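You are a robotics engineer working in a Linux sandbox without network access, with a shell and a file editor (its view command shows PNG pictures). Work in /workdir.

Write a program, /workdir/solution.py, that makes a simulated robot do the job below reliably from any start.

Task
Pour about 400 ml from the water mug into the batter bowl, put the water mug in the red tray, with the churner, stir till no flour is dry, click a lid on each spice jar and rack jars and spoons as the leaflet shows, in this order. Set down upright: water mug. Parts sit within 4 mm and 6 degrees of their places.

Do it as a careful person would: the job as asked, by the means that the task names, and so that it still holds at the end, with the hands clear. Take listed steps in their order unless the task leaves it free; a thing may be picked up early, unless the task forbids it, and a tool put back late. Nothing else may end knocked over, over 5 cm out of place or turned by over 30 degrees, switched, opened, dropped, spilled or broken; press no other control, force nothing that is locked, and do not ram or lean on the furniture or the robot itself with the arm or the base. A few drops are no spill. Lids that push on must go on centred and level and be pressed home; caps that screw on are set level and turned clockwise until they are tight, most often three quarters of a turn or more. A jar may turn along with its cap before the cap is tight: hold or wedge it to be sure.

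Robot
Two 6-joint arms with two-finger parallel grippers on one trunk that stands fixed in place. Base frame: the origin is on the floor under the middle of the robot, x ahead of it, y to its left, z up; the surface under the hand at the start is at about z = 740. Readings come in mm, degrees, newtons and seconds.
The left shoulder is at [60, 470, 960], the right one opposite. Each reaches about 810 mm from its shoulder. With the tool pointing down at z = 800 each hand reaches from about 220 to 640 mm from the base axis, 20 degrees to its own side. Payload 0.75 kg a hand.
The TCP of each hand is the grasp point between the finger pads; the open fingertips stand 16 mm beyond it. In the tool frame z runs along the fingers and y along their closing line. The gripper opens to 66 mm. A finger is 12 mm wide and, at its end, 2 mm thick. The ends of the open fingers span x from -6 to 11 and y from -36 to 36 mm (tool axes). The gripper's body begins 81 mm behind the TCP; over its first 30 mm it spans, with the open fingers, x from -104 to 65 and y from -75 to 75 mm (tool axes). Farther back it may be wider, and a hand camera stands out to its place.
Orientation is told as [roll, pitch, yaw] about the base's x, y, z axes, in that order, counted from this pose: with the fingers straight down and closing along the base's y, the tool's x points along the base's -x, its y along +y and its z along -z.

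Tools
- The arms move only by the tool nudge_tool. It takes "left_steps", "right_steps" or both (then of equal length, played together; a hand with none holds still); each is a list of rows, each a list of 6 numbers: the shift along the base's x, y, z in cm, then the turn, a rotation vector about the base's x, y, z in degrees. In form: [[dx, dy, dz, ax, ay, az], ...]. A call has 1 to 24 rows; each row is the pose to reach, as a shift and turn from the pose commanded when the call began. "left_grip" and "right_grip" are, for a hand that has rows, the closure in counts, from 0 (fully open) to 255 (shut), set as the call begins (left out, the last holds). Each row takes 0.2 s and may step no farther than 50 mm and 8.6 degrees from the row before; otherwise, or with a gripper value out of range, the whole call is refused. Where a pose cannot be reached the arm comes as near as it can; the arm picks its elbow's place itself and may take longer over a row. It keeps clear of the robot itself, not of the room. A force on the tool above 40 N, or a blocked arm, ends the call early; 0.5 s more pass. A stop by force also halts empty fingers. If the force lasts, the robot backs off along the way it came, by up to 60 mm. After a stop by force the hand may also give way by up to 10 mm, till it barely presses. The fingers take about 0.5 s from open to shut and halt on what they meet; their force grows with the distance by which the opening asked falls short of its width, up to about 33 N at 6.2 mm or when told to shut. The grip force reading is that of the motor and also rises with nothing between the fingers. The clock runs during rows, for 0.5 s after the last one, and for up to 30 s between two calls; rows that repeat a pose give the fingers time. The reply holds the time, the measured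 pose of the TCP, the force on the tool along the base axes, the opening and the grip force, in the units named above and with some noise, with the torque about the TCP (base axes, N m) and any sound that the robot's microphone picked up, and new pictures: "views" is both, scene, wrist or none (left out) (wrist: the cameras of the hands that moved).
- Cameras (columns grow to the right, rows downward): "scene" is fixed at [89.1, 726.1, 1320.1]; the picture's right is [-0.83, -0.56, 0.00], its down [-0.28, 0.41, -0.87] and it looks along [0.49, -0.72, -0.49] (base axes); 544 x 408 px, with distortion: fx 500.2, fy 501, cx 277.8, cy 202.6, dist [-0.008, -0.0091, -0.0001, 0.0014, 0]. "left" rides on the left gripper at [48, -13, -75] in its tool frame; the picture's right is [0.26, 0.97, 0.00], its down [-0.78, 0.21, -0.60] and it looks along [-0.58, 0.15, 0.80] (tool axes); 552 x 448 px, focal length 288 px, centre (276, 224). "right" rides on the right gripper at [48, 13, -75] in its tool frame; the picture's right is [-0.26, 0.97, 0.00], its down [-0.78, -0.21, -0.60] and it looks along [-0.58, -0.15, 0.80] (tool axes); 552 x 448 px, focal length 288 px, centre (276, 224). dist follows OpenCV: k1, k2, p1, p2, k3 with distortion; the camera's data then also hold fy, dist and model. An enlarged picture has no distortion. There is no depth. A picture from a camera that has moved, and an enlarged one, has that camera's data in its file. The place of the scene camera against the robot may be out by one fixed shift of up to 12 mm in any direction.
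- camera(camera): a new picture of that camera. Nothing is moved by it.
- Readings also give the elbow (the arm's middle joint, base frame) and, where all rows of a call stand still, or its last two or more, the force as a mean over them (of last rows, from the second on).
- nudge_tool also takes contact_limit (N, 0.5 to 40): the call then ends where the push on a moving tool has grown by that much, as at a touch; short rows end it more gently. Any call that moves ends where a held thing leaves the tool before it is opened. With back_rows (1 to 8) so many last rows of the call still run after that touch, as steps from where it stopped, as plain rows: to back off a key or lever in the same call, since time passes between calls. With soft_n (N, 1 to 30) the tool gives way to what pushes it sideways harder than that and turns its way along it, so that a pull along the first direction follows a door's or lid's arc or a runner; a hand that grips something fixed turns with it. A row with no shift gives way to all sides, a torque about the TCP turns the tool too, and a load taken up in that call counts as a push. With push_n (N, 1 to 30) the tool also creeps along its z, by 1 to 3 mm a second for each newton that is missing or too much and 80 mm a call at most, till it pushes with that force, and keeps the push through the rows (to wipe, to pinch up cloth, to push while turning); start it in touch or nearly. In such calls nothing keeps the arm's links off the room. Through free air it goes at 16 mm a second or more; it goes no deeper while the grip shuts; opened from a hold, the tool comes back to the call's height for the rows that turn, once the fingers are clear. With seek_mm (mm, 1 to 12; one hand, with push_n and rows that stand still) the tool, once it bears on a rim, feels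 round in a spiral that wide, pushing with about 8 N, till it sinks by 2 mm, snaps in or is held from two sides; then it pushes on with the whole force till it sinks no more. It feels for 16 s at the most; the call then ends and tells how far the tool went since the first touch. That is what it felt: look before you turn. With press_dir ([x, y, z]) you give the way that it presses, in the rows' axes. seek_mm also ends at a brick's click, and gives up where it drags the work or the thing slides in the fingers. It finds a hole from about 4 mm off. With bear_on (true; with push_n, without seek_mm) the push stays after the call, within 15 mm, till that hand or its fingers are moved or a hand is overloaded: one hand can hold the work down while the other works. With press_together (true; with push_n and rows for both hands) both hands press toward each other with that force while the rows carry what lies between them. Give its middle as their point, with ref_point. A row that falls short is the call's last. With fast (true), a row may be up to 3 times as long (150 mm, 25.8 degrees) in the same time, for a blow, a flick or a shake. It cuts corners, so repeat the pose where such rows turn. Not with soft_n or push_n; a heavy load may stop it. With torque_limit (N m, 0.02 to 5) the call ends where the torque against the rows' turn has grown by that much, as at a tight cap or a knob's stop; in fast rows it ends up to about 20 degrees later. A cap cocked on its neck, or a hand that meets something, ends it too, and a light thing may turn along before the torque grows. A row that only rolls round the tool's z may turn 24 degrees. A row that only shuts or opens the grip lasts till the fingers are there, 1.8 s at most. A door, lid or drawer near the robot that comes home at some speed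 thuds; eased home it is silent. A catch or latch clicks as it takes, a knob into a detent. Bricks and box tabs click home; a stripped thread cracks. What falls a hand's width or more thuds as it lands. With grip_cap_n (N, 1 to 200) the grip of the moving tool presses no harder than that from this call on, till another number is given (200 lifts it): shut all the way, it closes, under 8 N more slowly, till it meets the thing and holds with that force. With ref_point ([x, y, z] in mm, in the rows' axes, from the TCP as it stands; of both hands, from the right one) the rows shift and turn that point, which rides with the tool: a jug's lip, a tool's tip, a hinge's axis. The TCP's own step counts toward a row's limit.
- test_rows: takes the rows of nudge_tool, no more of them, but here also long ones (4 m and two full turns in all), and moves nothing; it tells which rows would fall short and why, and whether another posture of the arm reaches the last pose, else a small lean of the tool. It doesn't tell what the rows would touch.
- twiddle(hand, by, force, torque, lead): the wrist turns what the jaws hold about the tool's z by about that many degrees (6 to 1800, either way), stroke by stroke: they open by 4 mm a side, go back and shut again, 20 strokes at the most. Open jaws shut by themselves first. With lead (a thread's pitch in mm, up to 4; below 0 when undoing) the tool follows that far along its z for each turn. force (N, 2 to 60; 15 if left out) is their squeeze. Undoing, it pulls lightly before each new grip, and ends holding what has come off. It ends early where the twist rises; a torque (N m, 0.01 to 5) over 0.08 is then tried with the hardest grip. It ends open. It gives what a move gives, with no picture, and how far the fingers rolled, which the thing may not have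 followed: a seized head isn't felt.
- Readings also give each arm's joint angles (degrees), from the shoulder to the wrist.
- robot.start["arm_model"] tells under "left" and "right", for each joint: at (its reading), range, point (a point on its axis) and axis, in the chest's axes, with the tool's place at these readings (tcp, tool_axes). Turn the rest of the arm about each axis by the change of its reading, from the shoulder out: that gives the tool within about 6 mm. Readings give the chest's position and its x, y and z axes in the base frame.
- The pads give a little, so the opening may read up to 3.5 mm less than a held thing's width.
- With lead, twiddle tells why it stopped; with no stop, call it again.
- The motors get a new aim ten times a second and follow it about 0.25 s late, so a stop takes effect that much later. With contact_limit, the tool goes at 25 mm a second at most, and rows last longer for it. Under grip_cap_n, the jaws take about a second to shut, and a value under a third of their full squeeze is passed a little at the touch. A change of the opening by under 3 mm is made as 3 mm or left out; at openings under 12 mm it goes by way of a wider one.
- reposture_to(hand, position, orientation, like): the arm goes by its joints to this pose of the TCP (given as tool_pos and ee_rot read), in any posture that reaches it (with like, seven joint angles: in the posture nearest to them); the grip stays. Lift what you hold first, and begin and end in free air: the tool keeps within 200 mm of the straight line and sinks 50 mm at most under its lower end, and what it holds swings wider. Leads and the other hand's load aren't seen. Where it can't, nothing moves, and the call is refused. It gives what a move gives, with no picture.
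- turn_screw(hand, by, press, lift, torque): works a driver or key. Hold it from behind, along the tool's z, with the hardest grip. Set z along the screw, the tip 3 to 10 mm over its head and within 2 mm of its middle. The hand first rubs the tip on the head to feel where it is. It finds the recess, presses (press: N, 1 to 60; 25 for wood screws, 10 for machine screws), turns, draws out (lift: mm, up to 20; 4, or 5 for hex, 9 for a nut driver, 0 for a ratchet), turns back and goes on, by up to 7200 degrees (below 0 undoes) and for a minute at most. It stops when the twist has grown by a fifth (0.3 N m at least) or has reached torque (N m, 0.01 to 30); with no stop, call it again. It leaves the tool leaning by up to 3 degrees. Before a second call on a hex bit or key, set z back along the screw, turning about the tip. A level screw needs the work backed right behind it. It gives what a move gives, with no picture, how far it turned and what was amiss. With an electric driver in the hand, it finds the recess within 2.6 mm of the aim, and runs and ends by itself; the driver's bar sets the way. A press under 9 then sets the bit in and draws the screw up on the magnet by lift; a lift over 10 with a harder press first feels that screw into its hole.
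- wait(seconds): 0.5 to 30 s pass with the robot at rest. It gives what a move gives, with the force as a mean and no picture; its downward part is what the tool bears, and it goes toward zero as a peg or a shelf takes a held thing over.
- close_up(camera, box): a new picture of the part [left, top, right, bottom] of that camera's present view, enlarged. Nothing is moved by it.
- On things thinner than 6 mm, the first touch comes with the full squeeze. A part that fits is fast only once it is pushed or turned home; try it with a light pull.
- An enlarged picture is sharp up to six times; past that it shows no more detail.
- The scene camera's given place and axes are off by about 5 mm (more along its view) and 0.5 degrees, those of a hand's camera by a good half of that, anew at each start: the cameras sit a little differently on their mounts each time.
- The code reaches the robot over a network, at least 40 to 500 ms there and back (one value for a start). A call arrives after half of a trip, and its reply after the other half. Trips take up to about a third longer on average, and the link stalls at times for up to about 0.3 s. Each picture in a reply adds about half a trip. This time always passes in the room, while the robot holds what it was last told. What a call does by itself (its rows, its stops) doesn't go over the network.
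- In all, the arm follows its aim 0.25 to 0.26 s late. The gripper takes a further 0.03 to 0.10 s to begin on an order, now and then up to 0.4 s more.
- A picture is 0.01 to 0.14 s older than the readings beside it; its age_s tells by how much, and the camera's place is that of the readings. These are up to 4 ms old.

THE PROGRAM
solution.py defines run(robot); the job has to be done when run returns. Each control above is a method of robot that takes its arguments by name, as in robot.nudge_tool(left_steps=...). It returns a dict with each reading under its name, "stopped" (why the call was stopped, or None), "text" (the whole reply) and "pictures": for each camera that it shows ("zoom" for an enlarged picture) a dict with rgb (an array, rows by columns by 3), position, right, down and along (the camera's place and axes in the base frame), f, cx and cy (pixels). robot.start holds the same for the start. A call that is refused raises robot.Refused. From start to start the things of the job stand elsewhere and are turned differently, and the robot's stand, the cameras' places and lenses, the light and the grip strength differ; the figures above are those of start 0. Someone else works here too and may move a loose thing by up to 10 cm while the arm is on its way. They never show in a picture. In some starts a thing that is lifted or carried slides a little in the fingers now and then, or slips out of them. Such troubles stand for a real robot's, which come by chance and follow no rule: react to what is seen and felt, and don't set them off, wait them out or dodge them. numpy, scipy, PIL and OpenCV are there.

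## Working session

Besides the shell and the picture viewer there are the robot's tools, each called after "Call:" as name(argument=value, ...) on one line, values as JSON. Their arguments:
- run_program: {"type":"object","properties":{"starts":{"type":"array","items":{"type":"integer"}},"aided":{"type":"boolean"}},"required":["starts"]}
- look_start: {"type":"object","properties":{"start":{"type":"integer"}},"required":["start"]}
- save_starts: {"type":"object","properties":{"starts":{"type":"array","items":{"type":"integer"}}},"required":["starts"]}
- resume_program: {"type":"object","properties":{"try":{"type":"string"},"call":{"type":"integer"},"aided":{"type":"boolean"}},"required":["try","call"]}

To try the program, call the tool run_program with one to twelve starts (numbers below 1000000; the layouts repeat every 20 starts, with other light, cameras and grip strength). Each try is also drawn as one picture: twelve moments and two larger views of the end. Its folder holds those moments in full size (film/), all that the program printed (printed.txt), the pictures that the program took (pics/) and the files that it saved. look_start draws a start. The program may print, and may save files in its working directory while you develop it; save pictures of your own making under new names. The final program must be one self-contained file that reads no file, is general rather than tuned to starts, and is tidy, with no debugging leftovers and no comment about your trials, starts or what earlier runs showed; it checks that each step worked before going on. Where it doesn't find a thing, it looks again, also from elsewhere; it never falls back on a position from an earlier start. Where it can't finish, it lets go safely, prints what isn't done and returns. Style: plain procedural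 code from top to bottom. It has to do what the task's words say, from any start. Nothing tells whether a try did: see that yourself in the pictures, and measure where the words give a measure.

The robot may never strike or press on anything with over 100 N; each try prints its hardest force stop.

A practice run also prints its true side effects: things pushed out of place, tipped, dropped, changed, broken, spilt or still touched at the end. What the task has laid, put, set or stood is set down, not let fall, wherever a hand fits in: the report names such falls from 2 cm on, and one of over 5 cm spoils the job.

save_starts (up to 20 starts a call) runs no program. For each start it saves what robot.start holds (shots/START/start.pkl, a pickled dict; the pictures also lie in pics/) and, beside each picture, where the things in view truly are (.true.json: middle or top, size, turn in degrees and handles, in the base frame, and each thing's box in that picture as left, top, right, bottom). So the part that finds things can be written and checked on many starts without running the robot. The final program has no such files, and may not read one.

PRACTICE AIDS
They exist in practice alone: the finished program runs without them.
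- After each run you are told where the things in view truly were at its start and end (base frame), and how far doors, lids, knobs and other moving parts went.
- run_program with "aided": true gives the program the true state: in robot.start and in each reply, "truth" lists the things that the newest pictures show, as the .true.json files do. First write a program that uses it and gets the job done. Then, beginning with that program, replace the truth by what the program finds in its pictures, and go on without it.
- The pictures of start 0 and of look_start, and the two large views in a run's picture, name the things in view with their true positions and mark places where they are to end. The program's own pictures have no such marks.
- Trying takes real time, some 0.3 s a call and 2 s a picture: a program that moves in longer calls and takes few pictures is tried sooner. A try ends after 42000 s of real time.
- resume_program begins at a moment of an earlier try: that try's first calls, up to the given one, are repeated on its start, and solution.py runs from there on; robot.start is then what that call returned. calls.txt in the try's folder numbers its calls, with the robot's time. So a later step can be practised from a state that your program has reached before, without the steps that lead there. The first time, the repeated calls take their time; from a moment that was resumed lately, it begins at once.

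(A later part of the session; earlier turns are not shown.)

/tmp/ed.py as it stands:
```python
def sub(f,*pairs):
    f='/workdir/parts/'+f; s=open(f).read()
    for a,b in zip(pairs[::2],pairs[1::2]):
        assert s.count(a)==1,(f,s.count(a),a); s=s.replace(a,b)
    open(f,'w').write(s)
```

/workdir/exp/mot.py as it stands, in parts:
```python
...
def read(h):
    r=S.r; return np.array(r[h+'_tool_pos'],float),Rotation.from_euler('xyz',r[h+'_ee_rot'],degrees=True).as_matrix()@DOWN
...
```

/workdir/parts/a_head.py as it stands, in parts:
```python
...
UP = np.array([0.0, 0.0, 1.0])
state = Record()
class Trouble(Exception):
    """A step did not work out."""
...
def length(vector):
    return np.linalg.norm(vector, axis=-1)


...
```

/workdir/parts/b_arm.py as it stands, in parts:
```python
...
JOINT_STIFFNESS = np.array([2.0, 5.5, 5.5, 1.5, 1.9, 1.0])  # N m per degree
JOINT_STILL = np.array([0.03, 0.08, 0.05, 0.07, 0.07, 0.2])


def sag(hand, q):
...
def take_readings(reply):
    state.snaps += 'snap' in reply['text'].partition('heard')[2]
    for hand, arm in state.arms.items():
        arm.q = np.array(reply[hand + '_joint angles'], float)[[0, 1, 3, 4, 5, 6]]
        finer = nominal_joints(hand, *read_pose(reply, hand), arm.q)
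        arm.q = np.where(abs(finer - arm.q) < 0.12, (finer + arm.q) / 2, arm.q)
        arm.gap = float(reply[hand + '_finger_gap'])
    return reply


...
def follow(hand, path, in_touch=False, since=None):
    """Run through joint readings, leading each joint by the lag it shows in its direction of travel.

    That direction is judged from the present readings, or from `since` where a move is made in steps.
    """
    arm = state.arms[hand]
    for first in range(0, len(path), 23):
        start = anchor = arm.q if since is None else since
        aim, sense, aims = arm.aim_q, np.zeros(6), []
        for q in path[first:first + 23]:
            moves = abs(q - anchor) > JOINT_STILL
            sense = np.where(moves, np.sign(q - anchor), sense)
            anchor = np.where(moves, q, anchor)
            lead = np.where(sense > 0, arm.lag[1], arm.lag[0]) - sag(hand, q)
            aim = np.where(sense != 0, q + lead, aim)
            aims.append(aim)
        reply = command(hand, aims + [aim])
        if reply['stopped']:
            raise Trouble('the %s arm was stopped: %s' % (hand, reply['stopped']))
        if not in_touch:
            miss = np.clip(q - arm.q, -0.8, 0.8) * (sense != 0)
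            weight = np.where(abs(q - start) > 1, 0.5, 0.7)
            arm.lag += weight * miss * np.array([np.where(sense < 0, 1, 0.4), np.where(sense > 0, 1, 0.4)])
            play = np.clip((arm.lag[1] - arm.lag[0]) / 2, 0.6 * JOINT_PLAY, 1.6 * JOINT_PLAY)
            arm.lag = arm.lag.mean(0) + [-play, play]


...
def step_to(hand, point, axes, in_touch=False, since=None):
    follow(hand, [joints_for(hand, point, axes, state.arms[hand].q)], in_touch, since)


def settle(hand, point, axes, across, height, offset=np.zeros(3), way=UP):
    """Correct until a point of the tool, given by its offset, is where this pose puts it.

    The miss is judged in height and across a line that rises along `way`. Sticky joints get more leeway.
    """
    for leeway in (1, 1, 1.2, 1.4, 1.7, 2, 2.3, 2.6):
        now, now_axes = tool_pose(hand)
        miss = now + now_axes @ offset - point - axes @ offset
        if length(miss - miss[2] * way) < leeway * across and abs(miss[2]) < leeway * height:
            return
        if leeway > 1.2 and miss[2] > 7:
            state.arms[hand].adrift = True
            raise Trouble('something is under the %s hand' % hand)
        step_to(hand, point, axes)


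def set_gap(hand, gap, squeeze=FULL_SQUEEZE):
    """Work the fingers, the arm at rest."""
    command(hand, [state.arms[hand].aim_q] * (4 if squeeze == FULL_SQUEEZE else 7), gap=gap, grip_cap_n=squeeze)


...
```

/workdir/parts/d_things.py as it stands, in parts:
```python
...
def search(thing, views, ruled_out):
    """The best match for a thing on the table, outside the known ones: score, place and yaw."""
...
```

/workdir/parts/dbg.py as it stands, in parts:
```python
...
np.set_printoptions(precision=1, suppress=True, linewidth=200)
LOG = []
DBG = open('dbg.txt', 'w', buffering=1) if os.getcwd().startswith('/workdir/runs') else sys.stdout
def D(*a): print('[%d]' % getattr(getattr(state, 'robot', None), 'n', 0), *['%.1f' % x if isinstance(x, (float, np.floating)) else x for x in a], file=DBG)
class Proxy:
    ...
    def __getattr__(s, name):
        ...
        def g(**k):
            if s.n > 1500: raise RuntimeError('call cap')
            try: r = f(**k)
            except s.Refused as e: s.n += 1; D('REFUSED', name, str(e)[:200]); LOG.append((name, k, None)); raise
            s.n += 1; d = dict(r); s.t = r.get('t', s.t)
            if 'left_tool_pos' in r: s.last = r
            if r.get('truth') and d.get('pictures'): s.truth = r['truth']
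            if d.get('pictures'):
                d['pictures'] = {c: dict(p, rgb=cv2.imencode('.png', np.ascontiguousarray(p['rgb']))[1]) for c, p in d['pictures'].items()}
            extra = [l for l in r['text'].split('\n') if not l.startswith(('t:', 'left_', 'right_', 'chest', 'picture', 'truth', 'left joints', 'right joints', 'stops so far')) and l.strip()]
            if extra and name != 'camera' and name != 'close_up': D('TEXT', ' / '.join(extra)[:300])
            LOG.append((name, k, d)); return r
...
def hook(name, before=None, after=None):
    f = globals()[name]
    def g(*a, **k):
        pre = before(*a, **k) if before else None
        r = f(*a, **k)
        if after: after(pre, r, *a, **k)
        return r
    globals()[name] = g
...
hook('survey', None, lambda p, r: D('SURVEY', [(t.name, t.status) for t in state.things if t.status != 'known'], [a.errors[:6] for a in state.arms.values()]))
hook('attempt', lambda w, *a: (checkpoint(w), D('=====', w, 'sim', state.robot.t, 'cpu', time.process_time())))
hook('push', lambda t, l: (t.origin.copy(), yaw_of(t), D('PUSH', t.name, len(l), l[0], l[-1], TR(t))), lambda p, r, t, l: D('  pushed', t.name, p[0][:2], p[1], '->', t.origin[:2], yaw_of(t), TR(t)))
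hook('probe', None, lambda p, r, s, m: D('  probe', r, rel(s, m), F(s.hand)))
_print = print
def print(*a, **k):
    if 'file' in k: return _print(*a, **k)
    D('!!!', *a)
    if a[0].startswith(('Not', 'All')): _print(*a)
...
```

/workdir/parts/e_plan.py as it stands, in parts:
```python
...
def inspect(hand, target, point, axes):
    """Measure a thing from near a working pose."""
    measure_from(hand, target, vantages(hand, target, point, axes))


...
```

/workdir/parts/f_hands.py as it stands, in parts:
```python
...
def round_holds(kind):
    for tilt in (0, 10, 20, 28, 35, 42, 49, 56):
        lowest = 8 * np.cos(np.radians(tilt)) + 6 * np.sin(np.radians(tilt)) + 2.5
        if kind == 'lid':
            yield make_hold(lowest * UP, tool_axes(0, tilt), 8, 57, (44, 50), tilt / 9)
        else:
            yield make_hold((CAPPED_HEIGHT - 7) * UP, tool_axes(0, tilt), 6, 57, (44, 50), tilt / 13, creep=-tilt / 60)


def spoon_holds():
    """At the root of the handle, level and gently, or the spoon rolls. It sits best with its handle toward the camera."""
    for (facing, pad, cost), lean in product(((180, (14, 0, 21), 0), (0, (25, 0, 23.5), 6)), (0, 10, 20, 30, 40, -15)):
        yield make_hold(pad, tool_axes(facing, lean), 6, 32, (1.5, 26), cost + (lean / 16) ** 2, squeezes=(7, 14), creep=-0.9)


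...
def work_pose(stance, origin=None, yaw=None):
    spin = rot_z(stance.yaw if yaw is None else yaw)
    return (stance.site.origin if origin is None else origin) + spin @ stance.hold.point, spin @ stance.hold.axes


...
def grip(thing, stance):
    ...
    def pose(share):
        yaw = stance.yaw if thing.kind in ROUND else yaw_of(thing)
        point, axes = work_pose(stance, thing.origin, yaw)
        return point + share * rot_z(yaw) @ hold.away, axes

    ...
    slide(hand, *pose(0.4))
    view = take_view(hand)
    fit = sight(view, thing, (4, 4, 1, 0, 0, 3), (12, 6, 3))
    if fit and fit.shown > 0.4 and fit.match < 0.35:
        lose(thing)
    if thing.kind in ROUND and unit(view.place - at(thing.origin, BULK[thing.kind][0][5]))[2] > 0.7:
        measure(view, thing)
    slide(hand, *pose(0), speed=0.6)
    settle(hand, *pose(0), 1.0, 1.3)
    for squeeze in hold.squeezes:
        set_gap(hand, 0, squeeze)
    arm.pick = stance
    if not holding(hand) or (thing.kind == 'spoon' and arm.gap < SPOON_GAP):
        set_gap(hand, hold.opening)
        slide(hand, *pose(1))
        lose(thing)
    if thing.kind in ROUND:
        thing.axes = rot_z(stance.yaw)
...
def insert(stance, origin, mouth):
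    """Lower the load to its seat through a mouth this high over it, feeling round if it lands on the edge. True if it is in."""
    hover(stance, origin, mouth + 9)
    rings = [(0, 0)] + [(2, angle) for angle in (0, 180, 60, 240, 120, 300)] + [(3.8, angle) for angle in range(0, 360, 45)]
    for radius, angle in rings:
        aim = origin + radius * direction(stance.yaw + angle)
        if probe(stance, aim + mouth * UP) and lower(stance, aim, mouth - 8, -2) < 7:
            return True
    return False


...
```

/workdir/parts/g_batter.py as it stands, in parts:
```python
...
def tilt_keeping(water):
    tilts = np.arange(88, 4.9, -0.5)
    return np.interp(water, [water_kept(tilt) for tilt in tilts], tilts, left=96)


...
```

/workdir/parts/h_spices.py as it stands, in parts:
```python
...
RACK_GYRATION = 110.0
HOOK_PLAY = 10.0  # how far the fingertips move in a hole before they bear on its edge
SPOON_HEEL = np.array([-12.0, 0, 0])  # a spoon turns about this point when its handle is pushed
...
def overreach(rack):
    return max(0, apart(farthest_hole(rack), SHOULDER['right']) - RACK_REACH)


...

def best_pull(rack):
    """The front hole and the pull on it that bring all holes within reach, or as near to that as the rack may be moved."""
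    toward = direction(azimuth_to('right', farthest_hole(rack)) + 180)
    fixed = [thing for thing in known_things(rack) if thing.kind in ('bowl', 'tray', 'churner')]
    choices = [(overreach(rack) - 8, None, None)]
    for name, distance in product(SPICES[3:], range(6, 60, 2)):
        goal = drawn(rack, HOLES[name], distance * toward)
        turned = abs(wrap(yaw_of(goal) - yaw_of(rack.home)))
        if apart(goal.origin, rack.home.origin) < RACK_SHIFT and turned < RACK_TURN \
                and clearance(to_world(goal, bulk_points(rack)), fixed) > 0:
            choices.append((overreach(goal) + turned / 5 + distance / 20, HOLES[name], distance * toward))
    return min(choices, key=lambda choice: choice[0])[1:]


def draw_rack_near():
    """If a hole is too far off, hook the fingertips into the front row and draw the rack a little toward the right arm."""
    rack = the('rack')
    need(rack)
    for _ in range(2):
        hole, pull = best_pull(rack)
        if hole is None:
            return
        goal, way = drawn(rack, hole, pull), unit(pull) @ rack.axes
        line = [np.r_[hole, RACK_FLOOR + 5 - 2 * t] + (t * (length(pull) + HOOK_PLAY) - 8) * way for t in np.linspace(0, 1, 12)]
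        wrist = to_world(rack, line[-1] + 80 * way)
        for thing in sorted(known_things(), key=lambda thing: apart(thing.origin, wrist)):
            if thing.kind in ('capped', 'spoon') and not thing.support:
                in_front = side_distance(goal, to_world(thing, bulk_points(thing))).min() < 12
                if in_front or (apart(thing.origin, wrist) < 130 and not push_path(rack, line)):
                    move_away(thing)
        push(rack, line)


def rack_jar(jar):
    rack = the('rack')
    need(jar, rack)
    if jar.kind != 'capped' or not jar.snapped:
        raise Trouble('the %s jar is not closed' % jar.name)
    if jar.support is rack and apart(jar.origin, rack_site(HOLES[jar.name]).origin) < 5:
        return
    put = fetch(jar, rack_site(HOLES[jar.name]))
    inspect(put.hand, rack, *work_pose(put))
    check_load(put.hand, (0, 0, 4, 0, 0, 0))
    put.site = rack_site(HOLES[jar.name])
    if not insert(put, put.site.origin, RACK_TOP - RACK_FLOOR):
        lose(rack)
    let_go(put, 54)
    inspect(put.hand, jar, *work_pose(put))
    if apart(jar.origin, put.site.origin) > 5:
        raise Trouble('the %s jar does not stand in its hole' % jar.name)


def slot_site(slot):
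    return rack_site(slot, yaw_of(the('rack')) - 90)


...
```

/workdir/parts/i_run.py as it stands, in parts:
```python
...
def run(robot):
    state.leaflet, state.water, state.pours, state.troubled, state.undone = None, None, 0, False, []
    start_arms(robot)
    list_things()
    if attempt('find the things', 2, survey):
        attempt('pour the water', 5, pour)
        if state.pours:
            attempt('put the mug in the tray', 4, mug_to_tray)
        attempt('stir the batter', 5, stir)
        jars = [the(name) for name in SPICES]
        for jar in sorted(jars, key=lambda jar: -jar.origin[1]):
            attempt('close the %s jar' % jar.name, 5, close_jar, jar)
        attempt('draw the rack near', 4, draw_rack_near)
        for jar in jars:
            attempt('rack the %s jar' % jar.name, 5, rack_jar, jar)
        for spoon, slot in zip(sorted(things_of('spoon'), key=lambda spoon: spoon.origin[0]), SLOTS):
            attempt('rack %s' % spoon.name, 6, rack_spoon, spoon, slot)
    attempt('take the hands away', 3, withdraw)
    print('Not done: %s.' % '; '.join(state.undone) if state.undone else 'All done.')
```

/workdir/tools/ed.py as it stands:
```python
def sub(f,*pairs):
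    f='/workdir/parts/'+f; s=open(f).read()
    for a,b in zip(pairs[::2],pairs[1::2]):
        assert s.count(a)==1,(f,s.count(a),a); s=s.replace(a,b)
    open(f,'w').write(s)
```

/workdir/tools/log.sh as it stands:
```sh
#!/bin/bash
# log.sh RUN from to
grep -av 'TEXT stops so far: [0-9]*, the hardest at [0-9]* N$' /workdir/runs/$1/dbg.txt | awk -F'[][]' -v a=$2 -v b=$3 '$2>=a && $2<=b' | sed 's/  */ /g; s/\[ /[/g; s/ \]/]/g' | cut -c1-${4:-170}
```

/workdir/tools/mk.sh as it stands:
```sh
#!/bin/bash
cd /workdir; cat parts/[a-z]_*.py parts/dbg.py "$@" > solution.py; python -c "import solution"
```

```bash
cd /workdir && python - <<'E'
import glob,re,numpy as np
G=[];L=[]
for f in sorted(glob.glob('runs/026_start*/dbg.txt')):
    last=None
    for l in open(f):
        if 'GRIP' in l: last=l.strip()
        m=re.search(r'gap .* \[([^\]]*)\]\s*$',l)
        if m and last: G.append((float(m.group(1).split()[2]),f[5:16],last))
G.sort()
print(len(G),np.percentile([g[0] for g in G],[0,5,25,50,75,95,99,100]))
for g in G[-8:]: print(g)
E
cat tools/tr.py; grep -n "stopped\|under the" runs/026_start*/dbg.txt | cut -c1-200 | head
```

```text
210 [-1.3   -0.255  1.1    2.1    3.4    6.465  9.892 14.9  ]
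(7.2, '026_start62', '[384] GRIP salt r tilt0 sw0 c0.0 r550')
(7.4, '026_start63', '[158] GRIP lid 6 l tilt0 sw60 c0.8 r453')
(7.9, '026_start66', '[308] GRIP lid 3 r tilt0 sw0 c0.0 r414')
(8.5, '026_start78', '[236] GRIP lid 4 r tilt0 sw0 c0.0 r308')
(8.8, '026_start75', '[181] GRIP lid 6 r tilt0 sw0 c0.0 r372')
(10.0, '026_start72', '[314] GRIP lid 1 r tilt0 sw0 c0.0 r412')
(10.2, '026_start66', '[182] GRIP lid 2 r tilt0 sw0 c0.0 r424')
(14.9, '026_start60', '[143] GRIP lid 6 l tilt35 sw-8 c0.2 r390')
# tr.py RUN a b [first]: per call: hand, rows, commanded end, measured TCP, force, gap, joints
import sys,pickle,numpy as np
np.set_printoptions(precision=1,suppress=True,linewidth=200)
run,a,b=sys.argv[1],int(sys.argv[2]),int(sys.argv[3]); first=int(sys.argv[4]) if len(sys.argv)>4 else 0
st,log=pickle.load(open(f'/workdir/runs/{run}/log.pkl','rb'))
for i in range(a,b+1):
    n,k,r=log[i-1-first]
    if r is None or 'left_tool_pos' not in r: print(i,n); continue
    h='left' if 'left_steps' in k or k.get('hand')=='left' else 'right'; s=k.get(h+'_steps',[[0]*6])
    print(i,h[0],len(s),np.array(s[-1])*[10,10,10,1,1,1],'->',np.array(r[h+'_tool_pos']),'F',np.array(r[h+'_wrist_force']).round(),'g',r[h+'_finger_gap'],np.delete(r[h+'_joint angles'],2),'P' if r.get('pictures') else '','STOP' if r['stopped'] else '')
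runs/026_start60/dbg.txt:34:[130] TEXT stopped in row 2 (left hand): the force on the tool passed its limit at 44 N (the readings are from after the stop); the commanded pose is now the measured one
runs/026_start60/dbg.txt:35:[130] !!! While trying to close the turmeric jar: the left arm was stopped: stopped in row 2 (left hand): the force on the tool passed its limit at 44 N (the readings are f
runs/026_start60/dbg.txt:40:[142] TEXT stopped in row 2 (left hand): the force on the tool passed its limit at 43 N (the readings are from after the stop); the commanded pose is now the measured one
runs/026_start60/dbg.txt:41:[142] !!! While trying to close the turmeric jar: the left arm was stopped: stopped in row 2 (left hand): the force on the tool passed its limit at 43 N (the readings are f
runs/026_start75/dbg.txt:258:[590] !!! While trying to rack the coriander jar: something is under the right hand.
runs/026_start75/dbg.txt:294:[688] !!! While trying to rack spoon 2: something is under the right hand.
```

```bash
cd /workdir && python tools/tr.py 026_start60 122 146; tools/log.sh 026_start60 120 150 220; python tools/tr.py 026_start66 176 183;  python tools/tr.py 026_start72 308 315
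```

```text
122 l 8 [  0.8  20.7  -1.6  -7.6 -14.5   2.1] -> [353.4 303.6 824.8] F [ 6. -1. -1.] g 57.0 [ 26.2   4.6 146.4 -55.4  -6.9  47.5]  
123 l 3 [ -5.    2.7 -10.9   1.5   1.6  -0.1] -> [351.1 304.8 820.3] F [ 1. -0.  1.] g 57.0 [ 26.5   5.2 146.5 -54.6  -6.3  46.4]  
124 l 5 [ 25.7 -27.1 -36.4  -1.3  -0.3  -0.9] -> [370.  281.2 779.2] F [-3.  2.  4.] g 57.0 [ 28.5  17.7 140.8 -26.6 -11.5  20. ]  
125 l 1 [-0.  0. -0.  0.  0.  0.] -> [370.2 281.1 779.3] F [-3.  3.  3.] g 57.0 [ 28.5  17.7 140.8 -26.6 -11.5  20. ] P 
126 l 5 [ 13.9 -12.7 -27.9  -0.1   0.2  -0.1] -> [383.3 269.7 752.7] F [-11.   9.  18.] g 57.0 [ 29.3  25.  136.7 -19.3 -14.4  12.9]  
127 l 2 [-0.   2.5 -1.9  0.4  0.5  0.3] -> [383.6 269.8 752.6] F [-10.   8.  14.] g 57.0 [ 29.   25.  136.5 -21.6 -14.1  15.2]  
128 l 2 [-0.  -2.3 -0.4 -0.3 -0.3 -0.2] -> [383.8 269.8 752.6] F [-16.  12.  25.] g 57.0 [ 29.1  25.  136.5 -21.2 -14.1  14.5]  
129 l 2 [-0.1  0.1 -1.2 -0.1  0.1  0.2] -> [383.8 269.7 752.6] F [-16.  12.  26.] g 57.0 [ 29.1  25.  136.5 -21.2 -14.2  14.5]  
130 l 2 [-0.3  0.3 -1.4  0.   0.2  0.2] -> [383.6 269.7 752.6] F [-4.  3.  8.] g 57.0 [ 29.1  25.  136.6 -21.5 -14.2  14.6]  STOP
131 l 6 [ 4.1 -1.4 53.5 -0.4 -1.7  0.5] -> [388.8 267.9 801.7] F [ 5. -1. -4.] g 57.0 [ 29.3  15.3 136.8 -40.8  -6.9  34.8]  
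132 l 4 [ 0.  0.  0.  0. -0. -0.] -> [388.6 268.1 801.7] F [ 4. -2. -4.] g 57.0 [ 29.3  15.3 136.9 -40.8  -6.8  34.8]  
133 l 1 [0 0 0 0 0 0] -> [385.5 269.3 800.2] F [ 2.  0. -1.] g 57.0 [ 29.3  15.2 137.2 -43.   -6.8  37.5]  
134 l 8 [-30.3   9.   38.2   6.3  12.5  -1.7] -> [350.7 280.7 834.1] F [-1. -0. -6.] g 57.0 [ 29.9   6.2 133.2  13.8  23.7 -19. ]  
135 l 1 [ 0. -0.  0. -0. -0. -0.] -> [351.1 281.2 834.2] F [ 0.  0. -5.] g 57.0 [ 29.9   6.2 133.2  13.3  23.7 -18.8] P 
136 l 8 [ -4.4  25.1 -15.1  -6.6 -13.    2.4] -> [351.1 303.  823.5] F [ 4. -3. -2.] g 57.0 [ 26.7   4.6 146.6 -54.8  -6.4  47.2]  
137 l 3 [-3.   1.5 -8.8  0.6  1.3  0. ] -> [349.4 303.9 819.7] F [-0. -2.  2.] g 57.0 [ 26.6   5.3 146.7 -54.6  -6.7  46.6]  
138 l 5 [ 23.9 -24.4 -37.9  -0.5  -0.1  -0.7] -> [369.8 284.6 779.1] F [-3.  2.  3.] g 57.0 [ 28.1  17.6 141.1 -26.5 -11.4  19.3]  
139 l 1 [-0.  0. -0.  0.  0. -0.] -> [370.  284.4 779.1] F [-3.  2.  3.] g 57.0 [ 28.1  17.6 141.1 -26.5 -11.4  19.3] P 
140 l 5 [ 14.  -14.3 -27.7  -0.2   0.1  -0.3] -> [381.  270.1 752.8] F [-12.   8.  17.] g 57.0 [ 29.2  24.9 137.  -21.1 -14.5  14.9]  
141 l 2 [-0.   1.  -1.9  0.5  0.4  0.1] -> [381.1 270.1 752.7] F [-15.  11.  21.] g 57.0 [ 29.2  24.9 137.  -21.2 -14.4  14.8]  
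142 l 2 [ 1.3 -0.4 -1.2 -0.   0.1  0.3] -> [380.9 269.8 753. ] F [-4.  3.  7.] g 57.0 [ 29.4  24.8 137.  -20.6 -14.2  14. ]  STOP
143 l 6 [ 5.3 -0.7 53.3 -0.2 -1.7  0.4] -> [387.2 269.  802.7] F [ 4. -3. -6.] g 57.0 [ 29.4  14.8 137.2 -39.1  -6.5  33.2]  
144 l 4 [ 0. -0.  0. -0. -0.  0.] -> [387.  269.1 802.7] F [ 3. -2. -3.] g 57.0 [ 29.4  14.8 137.2 -39.   -6.5  33.1]  
145 l 1 [0 0 0 0 0 0] -> [385.5 269.6 802.2] F [ 2. -1. -2.] g 57.0 [ 29.7  14.8 137.4 -36.6  -6.2  30.5]  
146 l 7 [-29.1   8.1  38.    6.   12.5  -1.6] -> [350.1 280.6 832.9] F [ 0. -0. -5.] g 57.0 [ 30.1   6.4 133.4  13.7  23.3 -18.6]  
[121] sight lid 6 match 0.97 shown 1.00 [0.1 -0.3 0.2] [-0. -0. -0.] d 181.2
[121] seen lid 6 [383. 250.4] -10.7 TRUE [376.0, 252.0, 747.0] yaw 15.0 tilt 0 z [740.0, 755.0]
[125] sight lid 6 match 0.93 shown 1.00 [-2.2 -2.9 1.3] [-0. -0. -0.] d 129.6
[130] TEXT stopped in row 2 (left hand): the force on the tool passed its limit at 44 N (the readings are from after the stop); the commanded pose is now the measured one
[130] !!! While trying to close the turmeric jar: the left arm was stopped: stopped in row 2 (left hand): the force on the tool passed its limit at 44 N (the readings are from after the stop); the commanded pose is now t
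[131] GRIP lid 6 l tilt35 sw-8 c0.2 r390
[135] sight lid 6 match 1.00 shown 1.00 [-0.5 -0.2 0.3] [-0. 0. -0.] d 183.9
[135] seen lid 6 [382.6 250.3] -10.7 TRUE [376.0, 252.0, 747.0] yaw 15.0 tilt 0 z [740.0, 755.0]
[139] sight lid 6 match 1.00 shown 0.97 [-1.7 -2.5 1.] [-0. -0. -0.] d 130.7
[142] TEXT stopped in row 2 (left hand): the force on the tool passed its limit at 43 N (the readings are from after the stop); the commanded pose is now the measured one
[142] !!! While trying to close the turmeric jar: the left arm was stopped: stopped in row 2 (left hand): the force on the tool passed its limit at 43 N (the readings are from after the stop); the commanded pose is now t
[143] GRIP lid 6 l tilt35 sw-8 c0.2 r390
[147] sight lid 6 match 0.97 shown 1.00 [-0.2 0.3 0.3] [-0. -0. -0.] d 183.0
[147] seen lid 6 [382.6 250.6] -10.6 TRUE [376.0, 252.0, 747.0] yaw 15.0 tilt 0 z [740.0, 755.0]
176 l 2 [ -3.1   2.7 -21.3   1.2   1.3   0. ] -> [519.3  70.3 808.1] F [ 2. -0.  2.] g 47.1 [40.8 44.7 74.8  1.1 32.4 -2.2]  
177 l 2 [ 0.  -0.  -2.2  0.  -0.   0. ] -> [519.7  70.  807.8] F [ 1. -1.  4.] g 47.1 [40.8 44.7 74.9  1.  32.  -2.1]  
178 l 6 [ -4.3   3.8 -11.6   1.    1.2  -0. ] -> [519.7  70.2 807.5] F [ 1. -0. 12.] g 47.1 [40.8 44.7 75.   1.3 31.8 -2.6]  
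179 l 6 [-3.9  3.4 -9.8  0.9  1.  -0. ] -> [519.7  70.7 806. ] F [ 5. -4. 14.] g 47.1 [40.8 44.8 75.1  1.3 31.8 -2.7]  
180 l 6 [ 8.2 -7.1 21.4 -1.9 -2.2  0. ] -> [519.4  70.9 806.2] F [-0.  2.  4.] g 47.1 [40.8 44.7 75.   1.2 32.1 -2.5]  
181 l 4 [-0.  0. -0.  0.  0.  0.] -> [519.4  71.1 806.2] F [ 2. -0.  0.] g 57.0 [40.8 44.7 75.   1.1 32.1 -2.5]  
182 l 7 [-22.9  19.7  77.1  -1.   -1.1  -0.1] -> [494.1  91.2 866.9] F [ 6. -6. -2.] g 57.0 [40.9 33.1 84.   1.1 34.5 -2.2]  
183 r 4 [0. 0. 0. 0. 0. 0.] -> [ 336.3 -500.9 1052.1] F [ 2. -0.  2.] g 57.0 [ -6.3 -15.4 107.9  -0.1  87.3  -5.7]  
308 r 2 [ 2.7  1.9  9.7  1.1 -2.6 -0.1] -> [ 481.3 -248.1  811.4] F [ 8.  4. -3.] g 47.1 [27.9 34.8 87.7 -0.3 56.6  4.8]  
309 r 2 [ 0.1  0.  -2.2  0.   0.   0. ] -> [ 480.9 -248.5  810.4] F [ 8.  4. -2.] g 47.1 [27.9 34.8 88.  -0.3 56.3  4.8]  
310 r 2 [ -3.8  -2.  -16.8  -0.8   1.5   0. ] -> [ 482.2 -247.6  809.5] F [-3. -2.  9.] g 47.1 [27.9 34.8 88.2 -0.3 55.5  4.8]  
311 r 6 [-3.3 -1.8 -6.5 -0.4  0.8 -0. ] -> [ 482.1 -248.   808.3] F [ 3.  0. 16.] g 47.1 [27.9 34.9 88.3 -0.3 55.3  4.8]  
312 r 6 [ 3.3  1.8  6.5  0.4 -0.8  0. ] -> [ 482.  -248.   808.4] F [-2. -1.  8.] g 47.1 [27.9 34.9 88.1 -0.3 55.6  4.8]  
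313 r 4 [-0. -0.  0. -0. -0. -0.] -> [ 480.8 -248.5  804.9] F [-3. -1.  1.] g 57.0 [27.9 35.4 88.1 -0.3 55.7  4.8]  
314 r 7 [ 4.9  2.5 85.   1.  -1.9 -0.1] -> [ 480.7 -249.4  874.5] F [ 0. -0. -4.] g 57.0 [27.9 28.8 84.8 -0.5 65.5  4.9]  
315 r 4 [ 0.  0.  0.  0.  0. -0.] -> [ 480.8 -249.   875.1] F [ 1.  1. -4.] g 57.0 [27.9 28.8 84.7 -0.5 65.5  4.9]  
```

```bash
cd /workdir && ls -d runs/01[4-8]* runs/02[01]* && for r in 015_start1 016_start1 017_start1 018_start21; do echo == $r; ls -l --time-style=full-iso runs/$r | awk '{print $7,$9}' | cut -c1-8,19- | sort | head -30 | tr '\n' ' '; echo; ls -l --time-style=full-iso runs/$r/pics | awk '/png/{print substr($7,1,5),$9}' | tr '\n' ' ' | cut -c1-1500; echo; done
```

```text
runs/014_start1
runs/015_start1
runs/016_start1
runs/017_start1
runs/018_start20
runs/018_start21
runs/020_start1
runs/020_start2
runs/020_start3
runs/020_start4
runs/020_start5
runs/020_start7
runs/020_start8
runs/020_start9
runs/021_start30
runs/021_start31
runs/021_start32
runs/021_start33
runs/021_start34
runs/021_start35
runs/021_start36
runs/021_start37
runs/021_start38
runs/021_start39
== 015_start1
  00:00:00 calls.txt 00:00:00 film.png 03:08:26 printed.txt 03:08:26 solution.py 03:21:57 p60.png 03:36:58 p76_0.png 03:42:44 p76_1.png 03:48:33 p76_2.png 03:53:16 ck_poured.pkl 03:53:16 dbg.txt 03:53:16 log.pkl 03:53:16 pics 03:53:31 film 
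00:00 108_left.png 00:00 116_scene.png 00:00 117_zoom.png 00:00 120_scene.png 00:00 121_zoom.png 00:00 123_scene.png 00:00 124_zoom.png 00:00 126_scene.png 00:00 127_zoom.png 00:00 128_scene.png 00:00 129_left.png 00:00 134_scene.png 00:00 136_scene.png 00:00 138_scene.png 00:00 140_scene.png 00:00 142_scene.png 00:00 144_scene.png 00:00 152_left.png 00:00 153_left.png 00:00 154_zoom.png 00:00 158_left.png 00:00 159_left.png 00:00 160_zoom.png 00:00 165_left.png 00:00 166_zoom.png 00:00 169_left.png 00:00 170_zoom.png 

== 016_start1
  00:00:00 calls.txt 00:00:00 film.png 04:07:41 solution.py 04:07:42 printed.txt 04:55:35 ck_churner.pkl 04:55:50 s0.png 09:22:35 ck_stirred.pkl 09:22:35 dbg.txt 09:22:35 log.pkl 09:22:35 pics 09:22:35 s1.png 09:23:17 film 
00:00 174_zoom.png 00:00 178_left.png 00:00 179_left.png 00:00 180_zoom.png 00:00 191_scene.png 00:00 192_left.png 00:00 196_scene.png 00:00 197_scene.png 00:00 198_zoom.png 00:00 200_scene.png 00:00 204_right.png 00:00 205_zoom.png 00:00 211_scene.png 00:00 212_right.png 00:00 213_zoom.png 00:00 218_scene.png 00:00 219_right.png 00:00 220_zoom.png 00:00 225_scene.png 00:00 226_right.png 00:00 227_zoom.png 00:00 231_scene.png 00:00 232_right.png 00:00 233_zoom.png 00:00 237_scene.png 00:00 238_right.png 00:00 239_zoom.png 00:00 243_scene.png 00:00 244_right.png 00:00 245_zoom.png 00:00 249_scene.png 00:00 250_right.png 00:00 251_zoom.png 00:00 255_scene.png 00:00 256_right.png 00:00 257_zoom.png 00:00 258_scene.png 00:00 259_zoom.png 

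== 017_start1
  00:00:00 calls.txt 00:00:00 film.png 09:53:35 printed.txt 09:53:35 solution.py 17:30:46 pics 17:30:47 dbg.txt 17:30:47 log.pkl 17:32:07 film 
00:00 261_zoom.png 00:00 265_scene.png 00:00 266_scene.png 00:00 267_right.png 00:00 268_zoom.png 00:00 272_scene.png 00:00 273_scene.png 00:00 274_right.png 00:00 275_zoom.png 00:00 279_scene.png 00:00 280_scene.png 00:00 281_right.png 00:00 282_zoom.png 00:00 286_scene.png 00:00 287_scene.png 00:00 288_right.png 00:00 289_zoom.png 00:00 293_scene.png 00:00 294_scene.png 00:00 295_right.png 00:00 296_zoom.png 00:00 300_scene.png 00:00 301_scene.png 00:00 302_right.png 00:00 303_zoom.png 

== 018_start21
  00:00:00 calls.txt 00:00:00 film.png 18:37:41 solution.py 18:37:43 ck_2.pkl 18:39:26 ck_55.pkl 18:41:12 ck_93.pkl 18:41:29 ck_101.pkl 18:41:51 ck_108.pkl 18:42:07 ck_116.pkl 18:42:21 ck_123.pkl 19:25:24 ck_183.pkl 19:52:18 ck_218.pkl 20:33:05 ck_272.pkl 20:35:41 ck_275.pkl 20:59:54 ck_310.pkl 21:23:56 ck_344.pkl 21:38:00 ck_401.pkl 21:38:01 ck_402.pkl 21:43:24 ck_586.pkl 21:48:27 ck_755.pkl 21:48:27 pics 21:48:35 dbg.txt 21:48:35 log.pkl 21:48:35 printed.txt 21:50:56 film 
00:00 000_left.png 00:00 000_right.png 00:00 000_scene.png 00:00 012_right.png 00:00 015_right.png 00:00 017_right.png 00:00 020_right.png 00:00 022_right.png 00:00 025_right.png 00:00 028_right.png 00:00 031_right.png 00:00 034_right.png 00:00 036_right.png 00:00 047_left.png 00:00 050_left.png 00:00 052_left.png 00:00 055_left.png 00:00 058_left.png 00:00 061_left.png 00:00 064_left.png 00:00 066_left.png 00:00 069_left.png 00:00 072_left.png 00:00 080_left.png 00:00 081_zoom.png 00:00 083_left.png 00:00 085_zoom.png 00:00 088_left.png 00:00 092_left.png 00:00 105_left.png 00:00 106_zoom.png 00:00 109_left.png 00:00 180_right.png 00:00 182_right.png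 00:00 187_right.png 00:00 190_right.png 00:00 191_right.png 00:00 209_right.png 00:00 226_right.png 00:00 228_right.png 00:00 232_right.png 00:00 235_right.png 00:00 236_right.png 00:00 262_right.png 00:00 264_right.png 00:00 268_right.png 00:00 273_right.png 00:00 274_right.png 00:00 298_right.png 00:00 323_right.png 00:00 326_right.png 00:00 331_right.png 00:00 334_right.png 00:00 335_right.png 00:00 355_right.png 00:00 358_right.png 00:00 360_right.png 00:00 370_right.png 00:00 374_right.png 00:00 375_right.png 00:00 391_right.png 00:00 395_right.png 00:00 398_right.png 00:00 403_right.png 00:00 408_right.png 00:00 409_right.png 00:00 450_right.png 00:00 455_right.png 00:00 458_right.png 00:00 463_right.png 00:00 466_right.png 00:00 467_right.png 00:00 479_right.png 00:00 484_right.png 00:00 487_right.png 00:00 491_right.png 
```

```bash
cd /workdir && grep -n "=====\|END" runs/018_start21/dbg.txt | cut -c1-140; ls -l --time-style=full-iso runs/018_start20 | awk '{print $7,$9}' | cut -c1-8,19- | sort | tr '\n' ' '; echo; for r in runs/020_start*; do ls -l --time-style=full-iso $r/solution.py $r/log.pkl | awk '{print substr($7,1,8)}' | tr '\n' ' '; echo $r; done; cat runs/016_start1/calls.txt | sed -n '190,262p' | cut -c1-60 | awk 'NR%6==1'; tail -3 runs/017_start1/calls.txt | cut -c1-80; sed -n '258,262p' runs/017_start1/calls.txt | cut -c1-80
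```

```text
1:[2] ===== find the things sim 2.2 cpu 0.4
3:[55] ===== pour the water sim 148.6 cpu 33.9
35:[93] ===== stir the batter sim 258.8 cpu 35.5
54:[101] ===== close the chilli jar sim 274.9 cpu 35.7
72:[108] ===== close the turmeric jar sim 288.7 cpu 35.8
91:[116] ===== close the coriander jar sim 303.3 cpu 35.9
109:[123] ===== close the salt jar sim 316.3 cpu 36.0
197:[183] ===== close the mustard jar sim 432.1 cpu 39.2
250:[218] ===== close the cumin jar sim 497.2 cpu 40.9
327:[272] ===== draw the rack near sim 594.4 cpu 43.1
328:[272] ===== rack the turmeric jar sim 594.4 cpu 43.1
337:[275] ===== rack the chilli jar sim 600.9 cpu 43.2
343:[275] ===== rack the mustard jar sim 600.9 cpu 43.2
393:[310] ===== rack the salt jar sim 660.5 cpu 44.5
442:[344] ===== rack the cumin jar sim 720.7 cpu 45.8
518:[401] ===== rack the coriander jar sim 814.7 cpu 46.9
525:[402] ===== rack spoon 2 sim 817.2 cpu 46.9
794:[586] ===== rack spoon 1 sim 1144.7 cpu 52.8
1048:[755] ===== take the hands away sim 1455.4 cpu 58.5
1055:[760] END sim 1467.3 cpu 58.5
  00:00:00 calls.txt 00:00:00 film.png 18:37:41 solution.py 18:37:43 ck_2.pkl 18:39:17 ck_55.pkl 18:53:01 ck_230.pkl 18:55:29 ck_305.pkl 18:56:53 ck_389.pkl 18:57:43 ck_426.pkl 18:58:15 ck_454.pkl 18:58:44 ck_480.pkl 18:59:41 ck_533.pkl 19:00:13 ck_563.pkl 19:00:58 ck_606.pkl 19:01:46 ck_662.pkl 19:02:24 ck_699.pkl 19:02:58 ck_735.pkl 19:03:32 ck_769.pkl 19:04:01 ck_799.pkl 19:04:37 ck_835.pkl 19:07:29 pics 19:07:54 ck_959.pkl 19:07:58 dbg.txt 19:07:58 log.pkl 19:07:58 printed.txt 19:08:50 film 
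23:12:17 22:42:09 runs/020_start1
23:36:16 22:42:32 runs/020_start2
23:22:58 22:42:10 runs/020_start3
23:27:07 22:42:30 runs/020_start4
23:21:14 22:42:10 runs/020_start5
23:19:22 22:42:09 runs/020_start7
23:11:41 22:42:10 runs/020_start8
23:15:35 22:42:07 runs/020_start9
190 327.7 s close_up
196 344.3 s close_up
202 360.9 s close_up
208 377.4 s close_up
214 394.2 s close_up
220 410.7 s close_up
262 489.0 s camera
263 489.8 s nudge_tool
264 489.9 s close_up
258 478.1 s nudge_tool
259 483.4 s nudge_tool
260 488.8 s nudge_tool
261 488.9 s camera
262 489.0 s camera
```

```bash
cd /workdir && python - <<'E'
exec(open('/workdir/tools/ed.py').read())
sub('b_arm.py',
"""JOINT_STILL = np.array([0.03, 0.08, 0.05, 0.07, 0.07, 0.2])
""","""JOINT_STILL = np.array([0.03, 0.08, 0.05, 0.07, 0.07, 0.2])
BORNE = 12.0  # N: an upward force beyond this is more than friction
""",
"""        arm.gap = float(reply[hand + '_finger_gap'])
""","""        arm.gap = float(reply[hand + '_finger_gap'])
        arm.borne = reply[hand + '_wrist_force'][2] > BORNE
""",
"        if not in_touch:\n","        if not in_touch and not arm.borne:\n",
"""    The miss is judged in height and across a line that rises along `way`. Sticky joints get more leeway.
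    \"\"\"
""","""    The miss is judged in height and across a line that rises along `way`. Sticky joints get more leeway.
    A tool that touches something just short of the pose stays a little higher.
    \"\"\"
    arm = state.arms[hand]
""",
"""        if length(miss - miss[2] * way) < leeway * across and abs(miss[2]) < leeway * height:
            return
        if leeway > 1.2 and miss[2] > 7:
            state.arms[hand].adrift = True
            raise Trouble('something is under the %s hand' % hand)
        step_to(hand, point, axes)
""","""        if arm.borne and miss[2] > 7:
            arm.adrift = True
            raise Trouble('something is under the %s hand' % hand)
        if arm.borne:
            point = point + (max(miss[2], 0) + 1.2) * UP
        elif length(miss - miss[2] * way) < leeway * across and abs(miss[2]) < leeway * height:
            break
        step_to(hand, point, axes)
    return point
""")
sub('f_hands.py',
", tilt / 13, creep=-tilt / 60)", ", tilt / 13)",
"creep=-0.9","creep=-1.5",
"""    settle(hand, *pose(0), 1.0, 1.3)
""","""    point = settle(hand, *pose(0), 1.0, 1.3)
    set_gap(hand, hold.opening)  # a pause, in which the joints may creep on
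    settle(hand, point, pose(0)[1], 1.3, 1.8)
""",
"""    rings = [(0, 0)] + [(2, angle) for angle in (0, 180, 60, 240, 120, 300)] + [(3.8, angle) for angle in range(0, 360, 45)]
    for radius, angle in rings:
""","""    for radius, angle in ((0, 0), (2, 180), (2, 0), (2, 240), (2, 120), (2, 300), (2, 60), (3.8, 180), (3.8, 0)):
""")
sub('h_spices.py',
"HOOK_PLAY = 10.0","HOOK_PLAY = 15.0",
'''def best_pull(rack):
    """The front hole and the pull on it that bring all holes within reach, or as near to that as the rack may be moved."""
''','''def best_pull(rack, least_gain):
    """The front hole and the pull on it that bring all holes within reach, or as near to that as the rack may be moved."""
''',
"overreach(rack) - 8, None","overreach(rack) - least_gain, None",
"""    for _ in range(2):
        hole, pull = best_pull(rack)
""","""    for least_gain in (8, 15):
        hole, pull = best_pull(rack, least_gain)
""",
"""    inspect(put.hand, rack, *work_pose(put))
    put.site = slot_site(slot)
    put.yaw = put.site.yaw
""","""    if spoon.support is not rack:
        inspect(put.hand, rack, *work_pose(put))
    put.site = slot_site(slot)
    put.yaw = put.site.yaw
""")
sub('i_run.py',"spoon.name, 6, rack_spoon","spoon.name, 10, rack_spoon")
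sub('dbg.py',
"            if s.n > 1500: raise RuntimeError('call cap')\n",
"            if s.n > 1700: raise RuntimeError('call cap')\n            if time.time() - T0 > 4.5 * 3600: raise RuntimeError('wall cap')\n",
"LOG = []\n","LOG = []; T0 = time.time()\n",
"d = dict(r); s.t","d = dict(r, wall=time.time() - T0); s.t",
"'cpu', time.process_time())))","'cpu', time.process_time(), 'wall', (time.time() - T0) / 60)))",
"_print = print\n","hook('tip_mug', lambda s, w, rest: D('TIP', w, rest, tilt_keeping(rest), 'nearer', s.nearer, 'side', s.hold.side, 'sim', state.robot.t), lambda p, r, s, w, rest: D('  tipped sim', state.robot.t, 'wall', (time.time() - T0) / 60, state.arms[s.hand].gap))\nhook('water_in_mug', None, lambda p, r: D('WATER', r))\n_print = print\n")
E
grep -n "support" parts/*.py | grep -v "^parts/dbg" | cut -c1-170; sed -n '/^def water_line/,/^def pour_pose/p' parts/g_batter.py | head -5
```

```text
parts/d_things.py:133:        if other is not thing.support and other.support is not thing:
parts/d_things.py:358:                           status='lost', support=None, home=None, snapped=False) for number, (kind, name) in enumerate(names)]
parts/d_things.py:426:            thing.support = the('rack')
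parts/d_things.py:435:            if thing.support and side_distance(thing.support, place) < 0:
parts/d_things.py:436:                trial.origin = at(place, RACK_FLOOR if thing.support.kind == 'rack' else TRAY_FLOOR)
parts/d_things.py:438:                trial.support = None
parts/d_things.py:442:                thing.origin, thing.support, thing.status = trial.origin, trial.support, 'known'
parts/d_things.py:450:    score, place, yaw = search(Record(kind='leaflet', support=None), views, [])
parts/e_plan.py:195:def move_contents(support, before):
parts/e_plan.py:198:        if thing.support is support:
parts/e_plan.py:199:            thing.origin, thing.axes = to_world(support, to_local(before, thing.origin)), support.axes @ before.axes.T @ thing.axes
parts/e_plan.py:249:        if not thing.support:
parts/f_hands.py:58:def make_site(origin, yaw=None, support=None):
parts/f_hands.py:59:    return Record(origin=origin, yaw=yaw, support=support)
parts/f_hands.py:63:    return make_site(thing.origin, None if thing.kind in ROUND else yaw_of(thing), thing.support)
parts/f_hands.py:86:               clearance(fingers, known_things(thing, stance.site.support)))
parts/f_hands.py:307:    thing.support, thing.status, arm.load = stance.site.support, 'known', None
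parts/f_hands.py:324:        if height < 6 and length(miss) < (1.8 if stance.site.support and state.arms[stance.hand].load.kind == 'spoon' else 4):
parts/f_hands.py:344:    taken = source.support or clearance(source.origin + bulk_points(thing) @ rot_z(arm.pick.yaw).T, known_things()) < -4
parts/h_spices.py:138:    for _ in range(0 if spoon.support else 4):
parts/h_spices.py:198:            if thing.kind in ('capped', 'spoon') and not thing.support:
parts/h_spices.py:210:    if jar.support is rack and apart(jar.origin, rack_site(HOLES[jar.name]).origin) < 5:
parts/h_spices.py:230:    return spoon.support is the('rack') and apart(spoon.origin, goal.origin) < 2.8 and abs(wrap(yaw_of(spoon) - goal.yaw)) < 4
parts/h_spices.py:240:    if spoon.support is not rack:
def water_line(view, mug):
    """The height of the sharpest edge on the mug's far inner wall, and how sharp it is."""
    levels = np.arange(4, 120, 0.5)
    outs = np.array([direction(heading(mug.origin - view.place) + angle) for angle in range(-70, 71, 4)])
    wall = mug.origin + np.interp(levels, MUG_DEPTHS, MUG_BORE)[:, None, None] * outs + levels[:, None, None] * UP
```

```bash
cd /workdir && python - <<'E'
exec(open('/workdir/tools/ed.py').read())
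sub('b_arm.py',
"""        if arm.borne:
            point = point + (max(miss[2], 0) + 1.2) * UP
""","""        if arm.borne and miss[2] > -2:
            point = point + (max(miss[2], 0) + 1.2) * way
""")
E
tools/mk.sh && sed -n '/^def settle/,/^def set_gap/p' solution.py
```

```text
def settle(hand, point, axes, across, height, offset=np.zeros(3), way=UP):
    """Correct until a point of the tool, given by its offset, is where this pose puts it.

    The miss is judged in height and across a line that rises along `way`. Sticky joints get more leeway.
    A tool that touches something just short of the pose stays a little higher.
    """
    arm = state.arms[hand]
    for leeway in (1, 1, 1.2, 1.4, 1.7, 2, 2.3, 2.6):
        now, now_axes = tool_pose(hand)
        miss = now + now_axes @ offset - point - axes @ offset
        if arm.borne and miss[2] > 7:
            arm.adrift = True
            raise Trouble('something is under the %s hand' % hand)
        if arm.borne and miss[2] > -2:
            point = point + (max(miss[2], 0) + 1.2) * way
        elif length(miss - miss[2] * way) < leeway * across and abs(miss[2]) < leeway * height:
            break
        step_to(hand, point, axes)
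    return point


def set_gap(hand, gap, squeeze=FULL_SQUEEZE):
```

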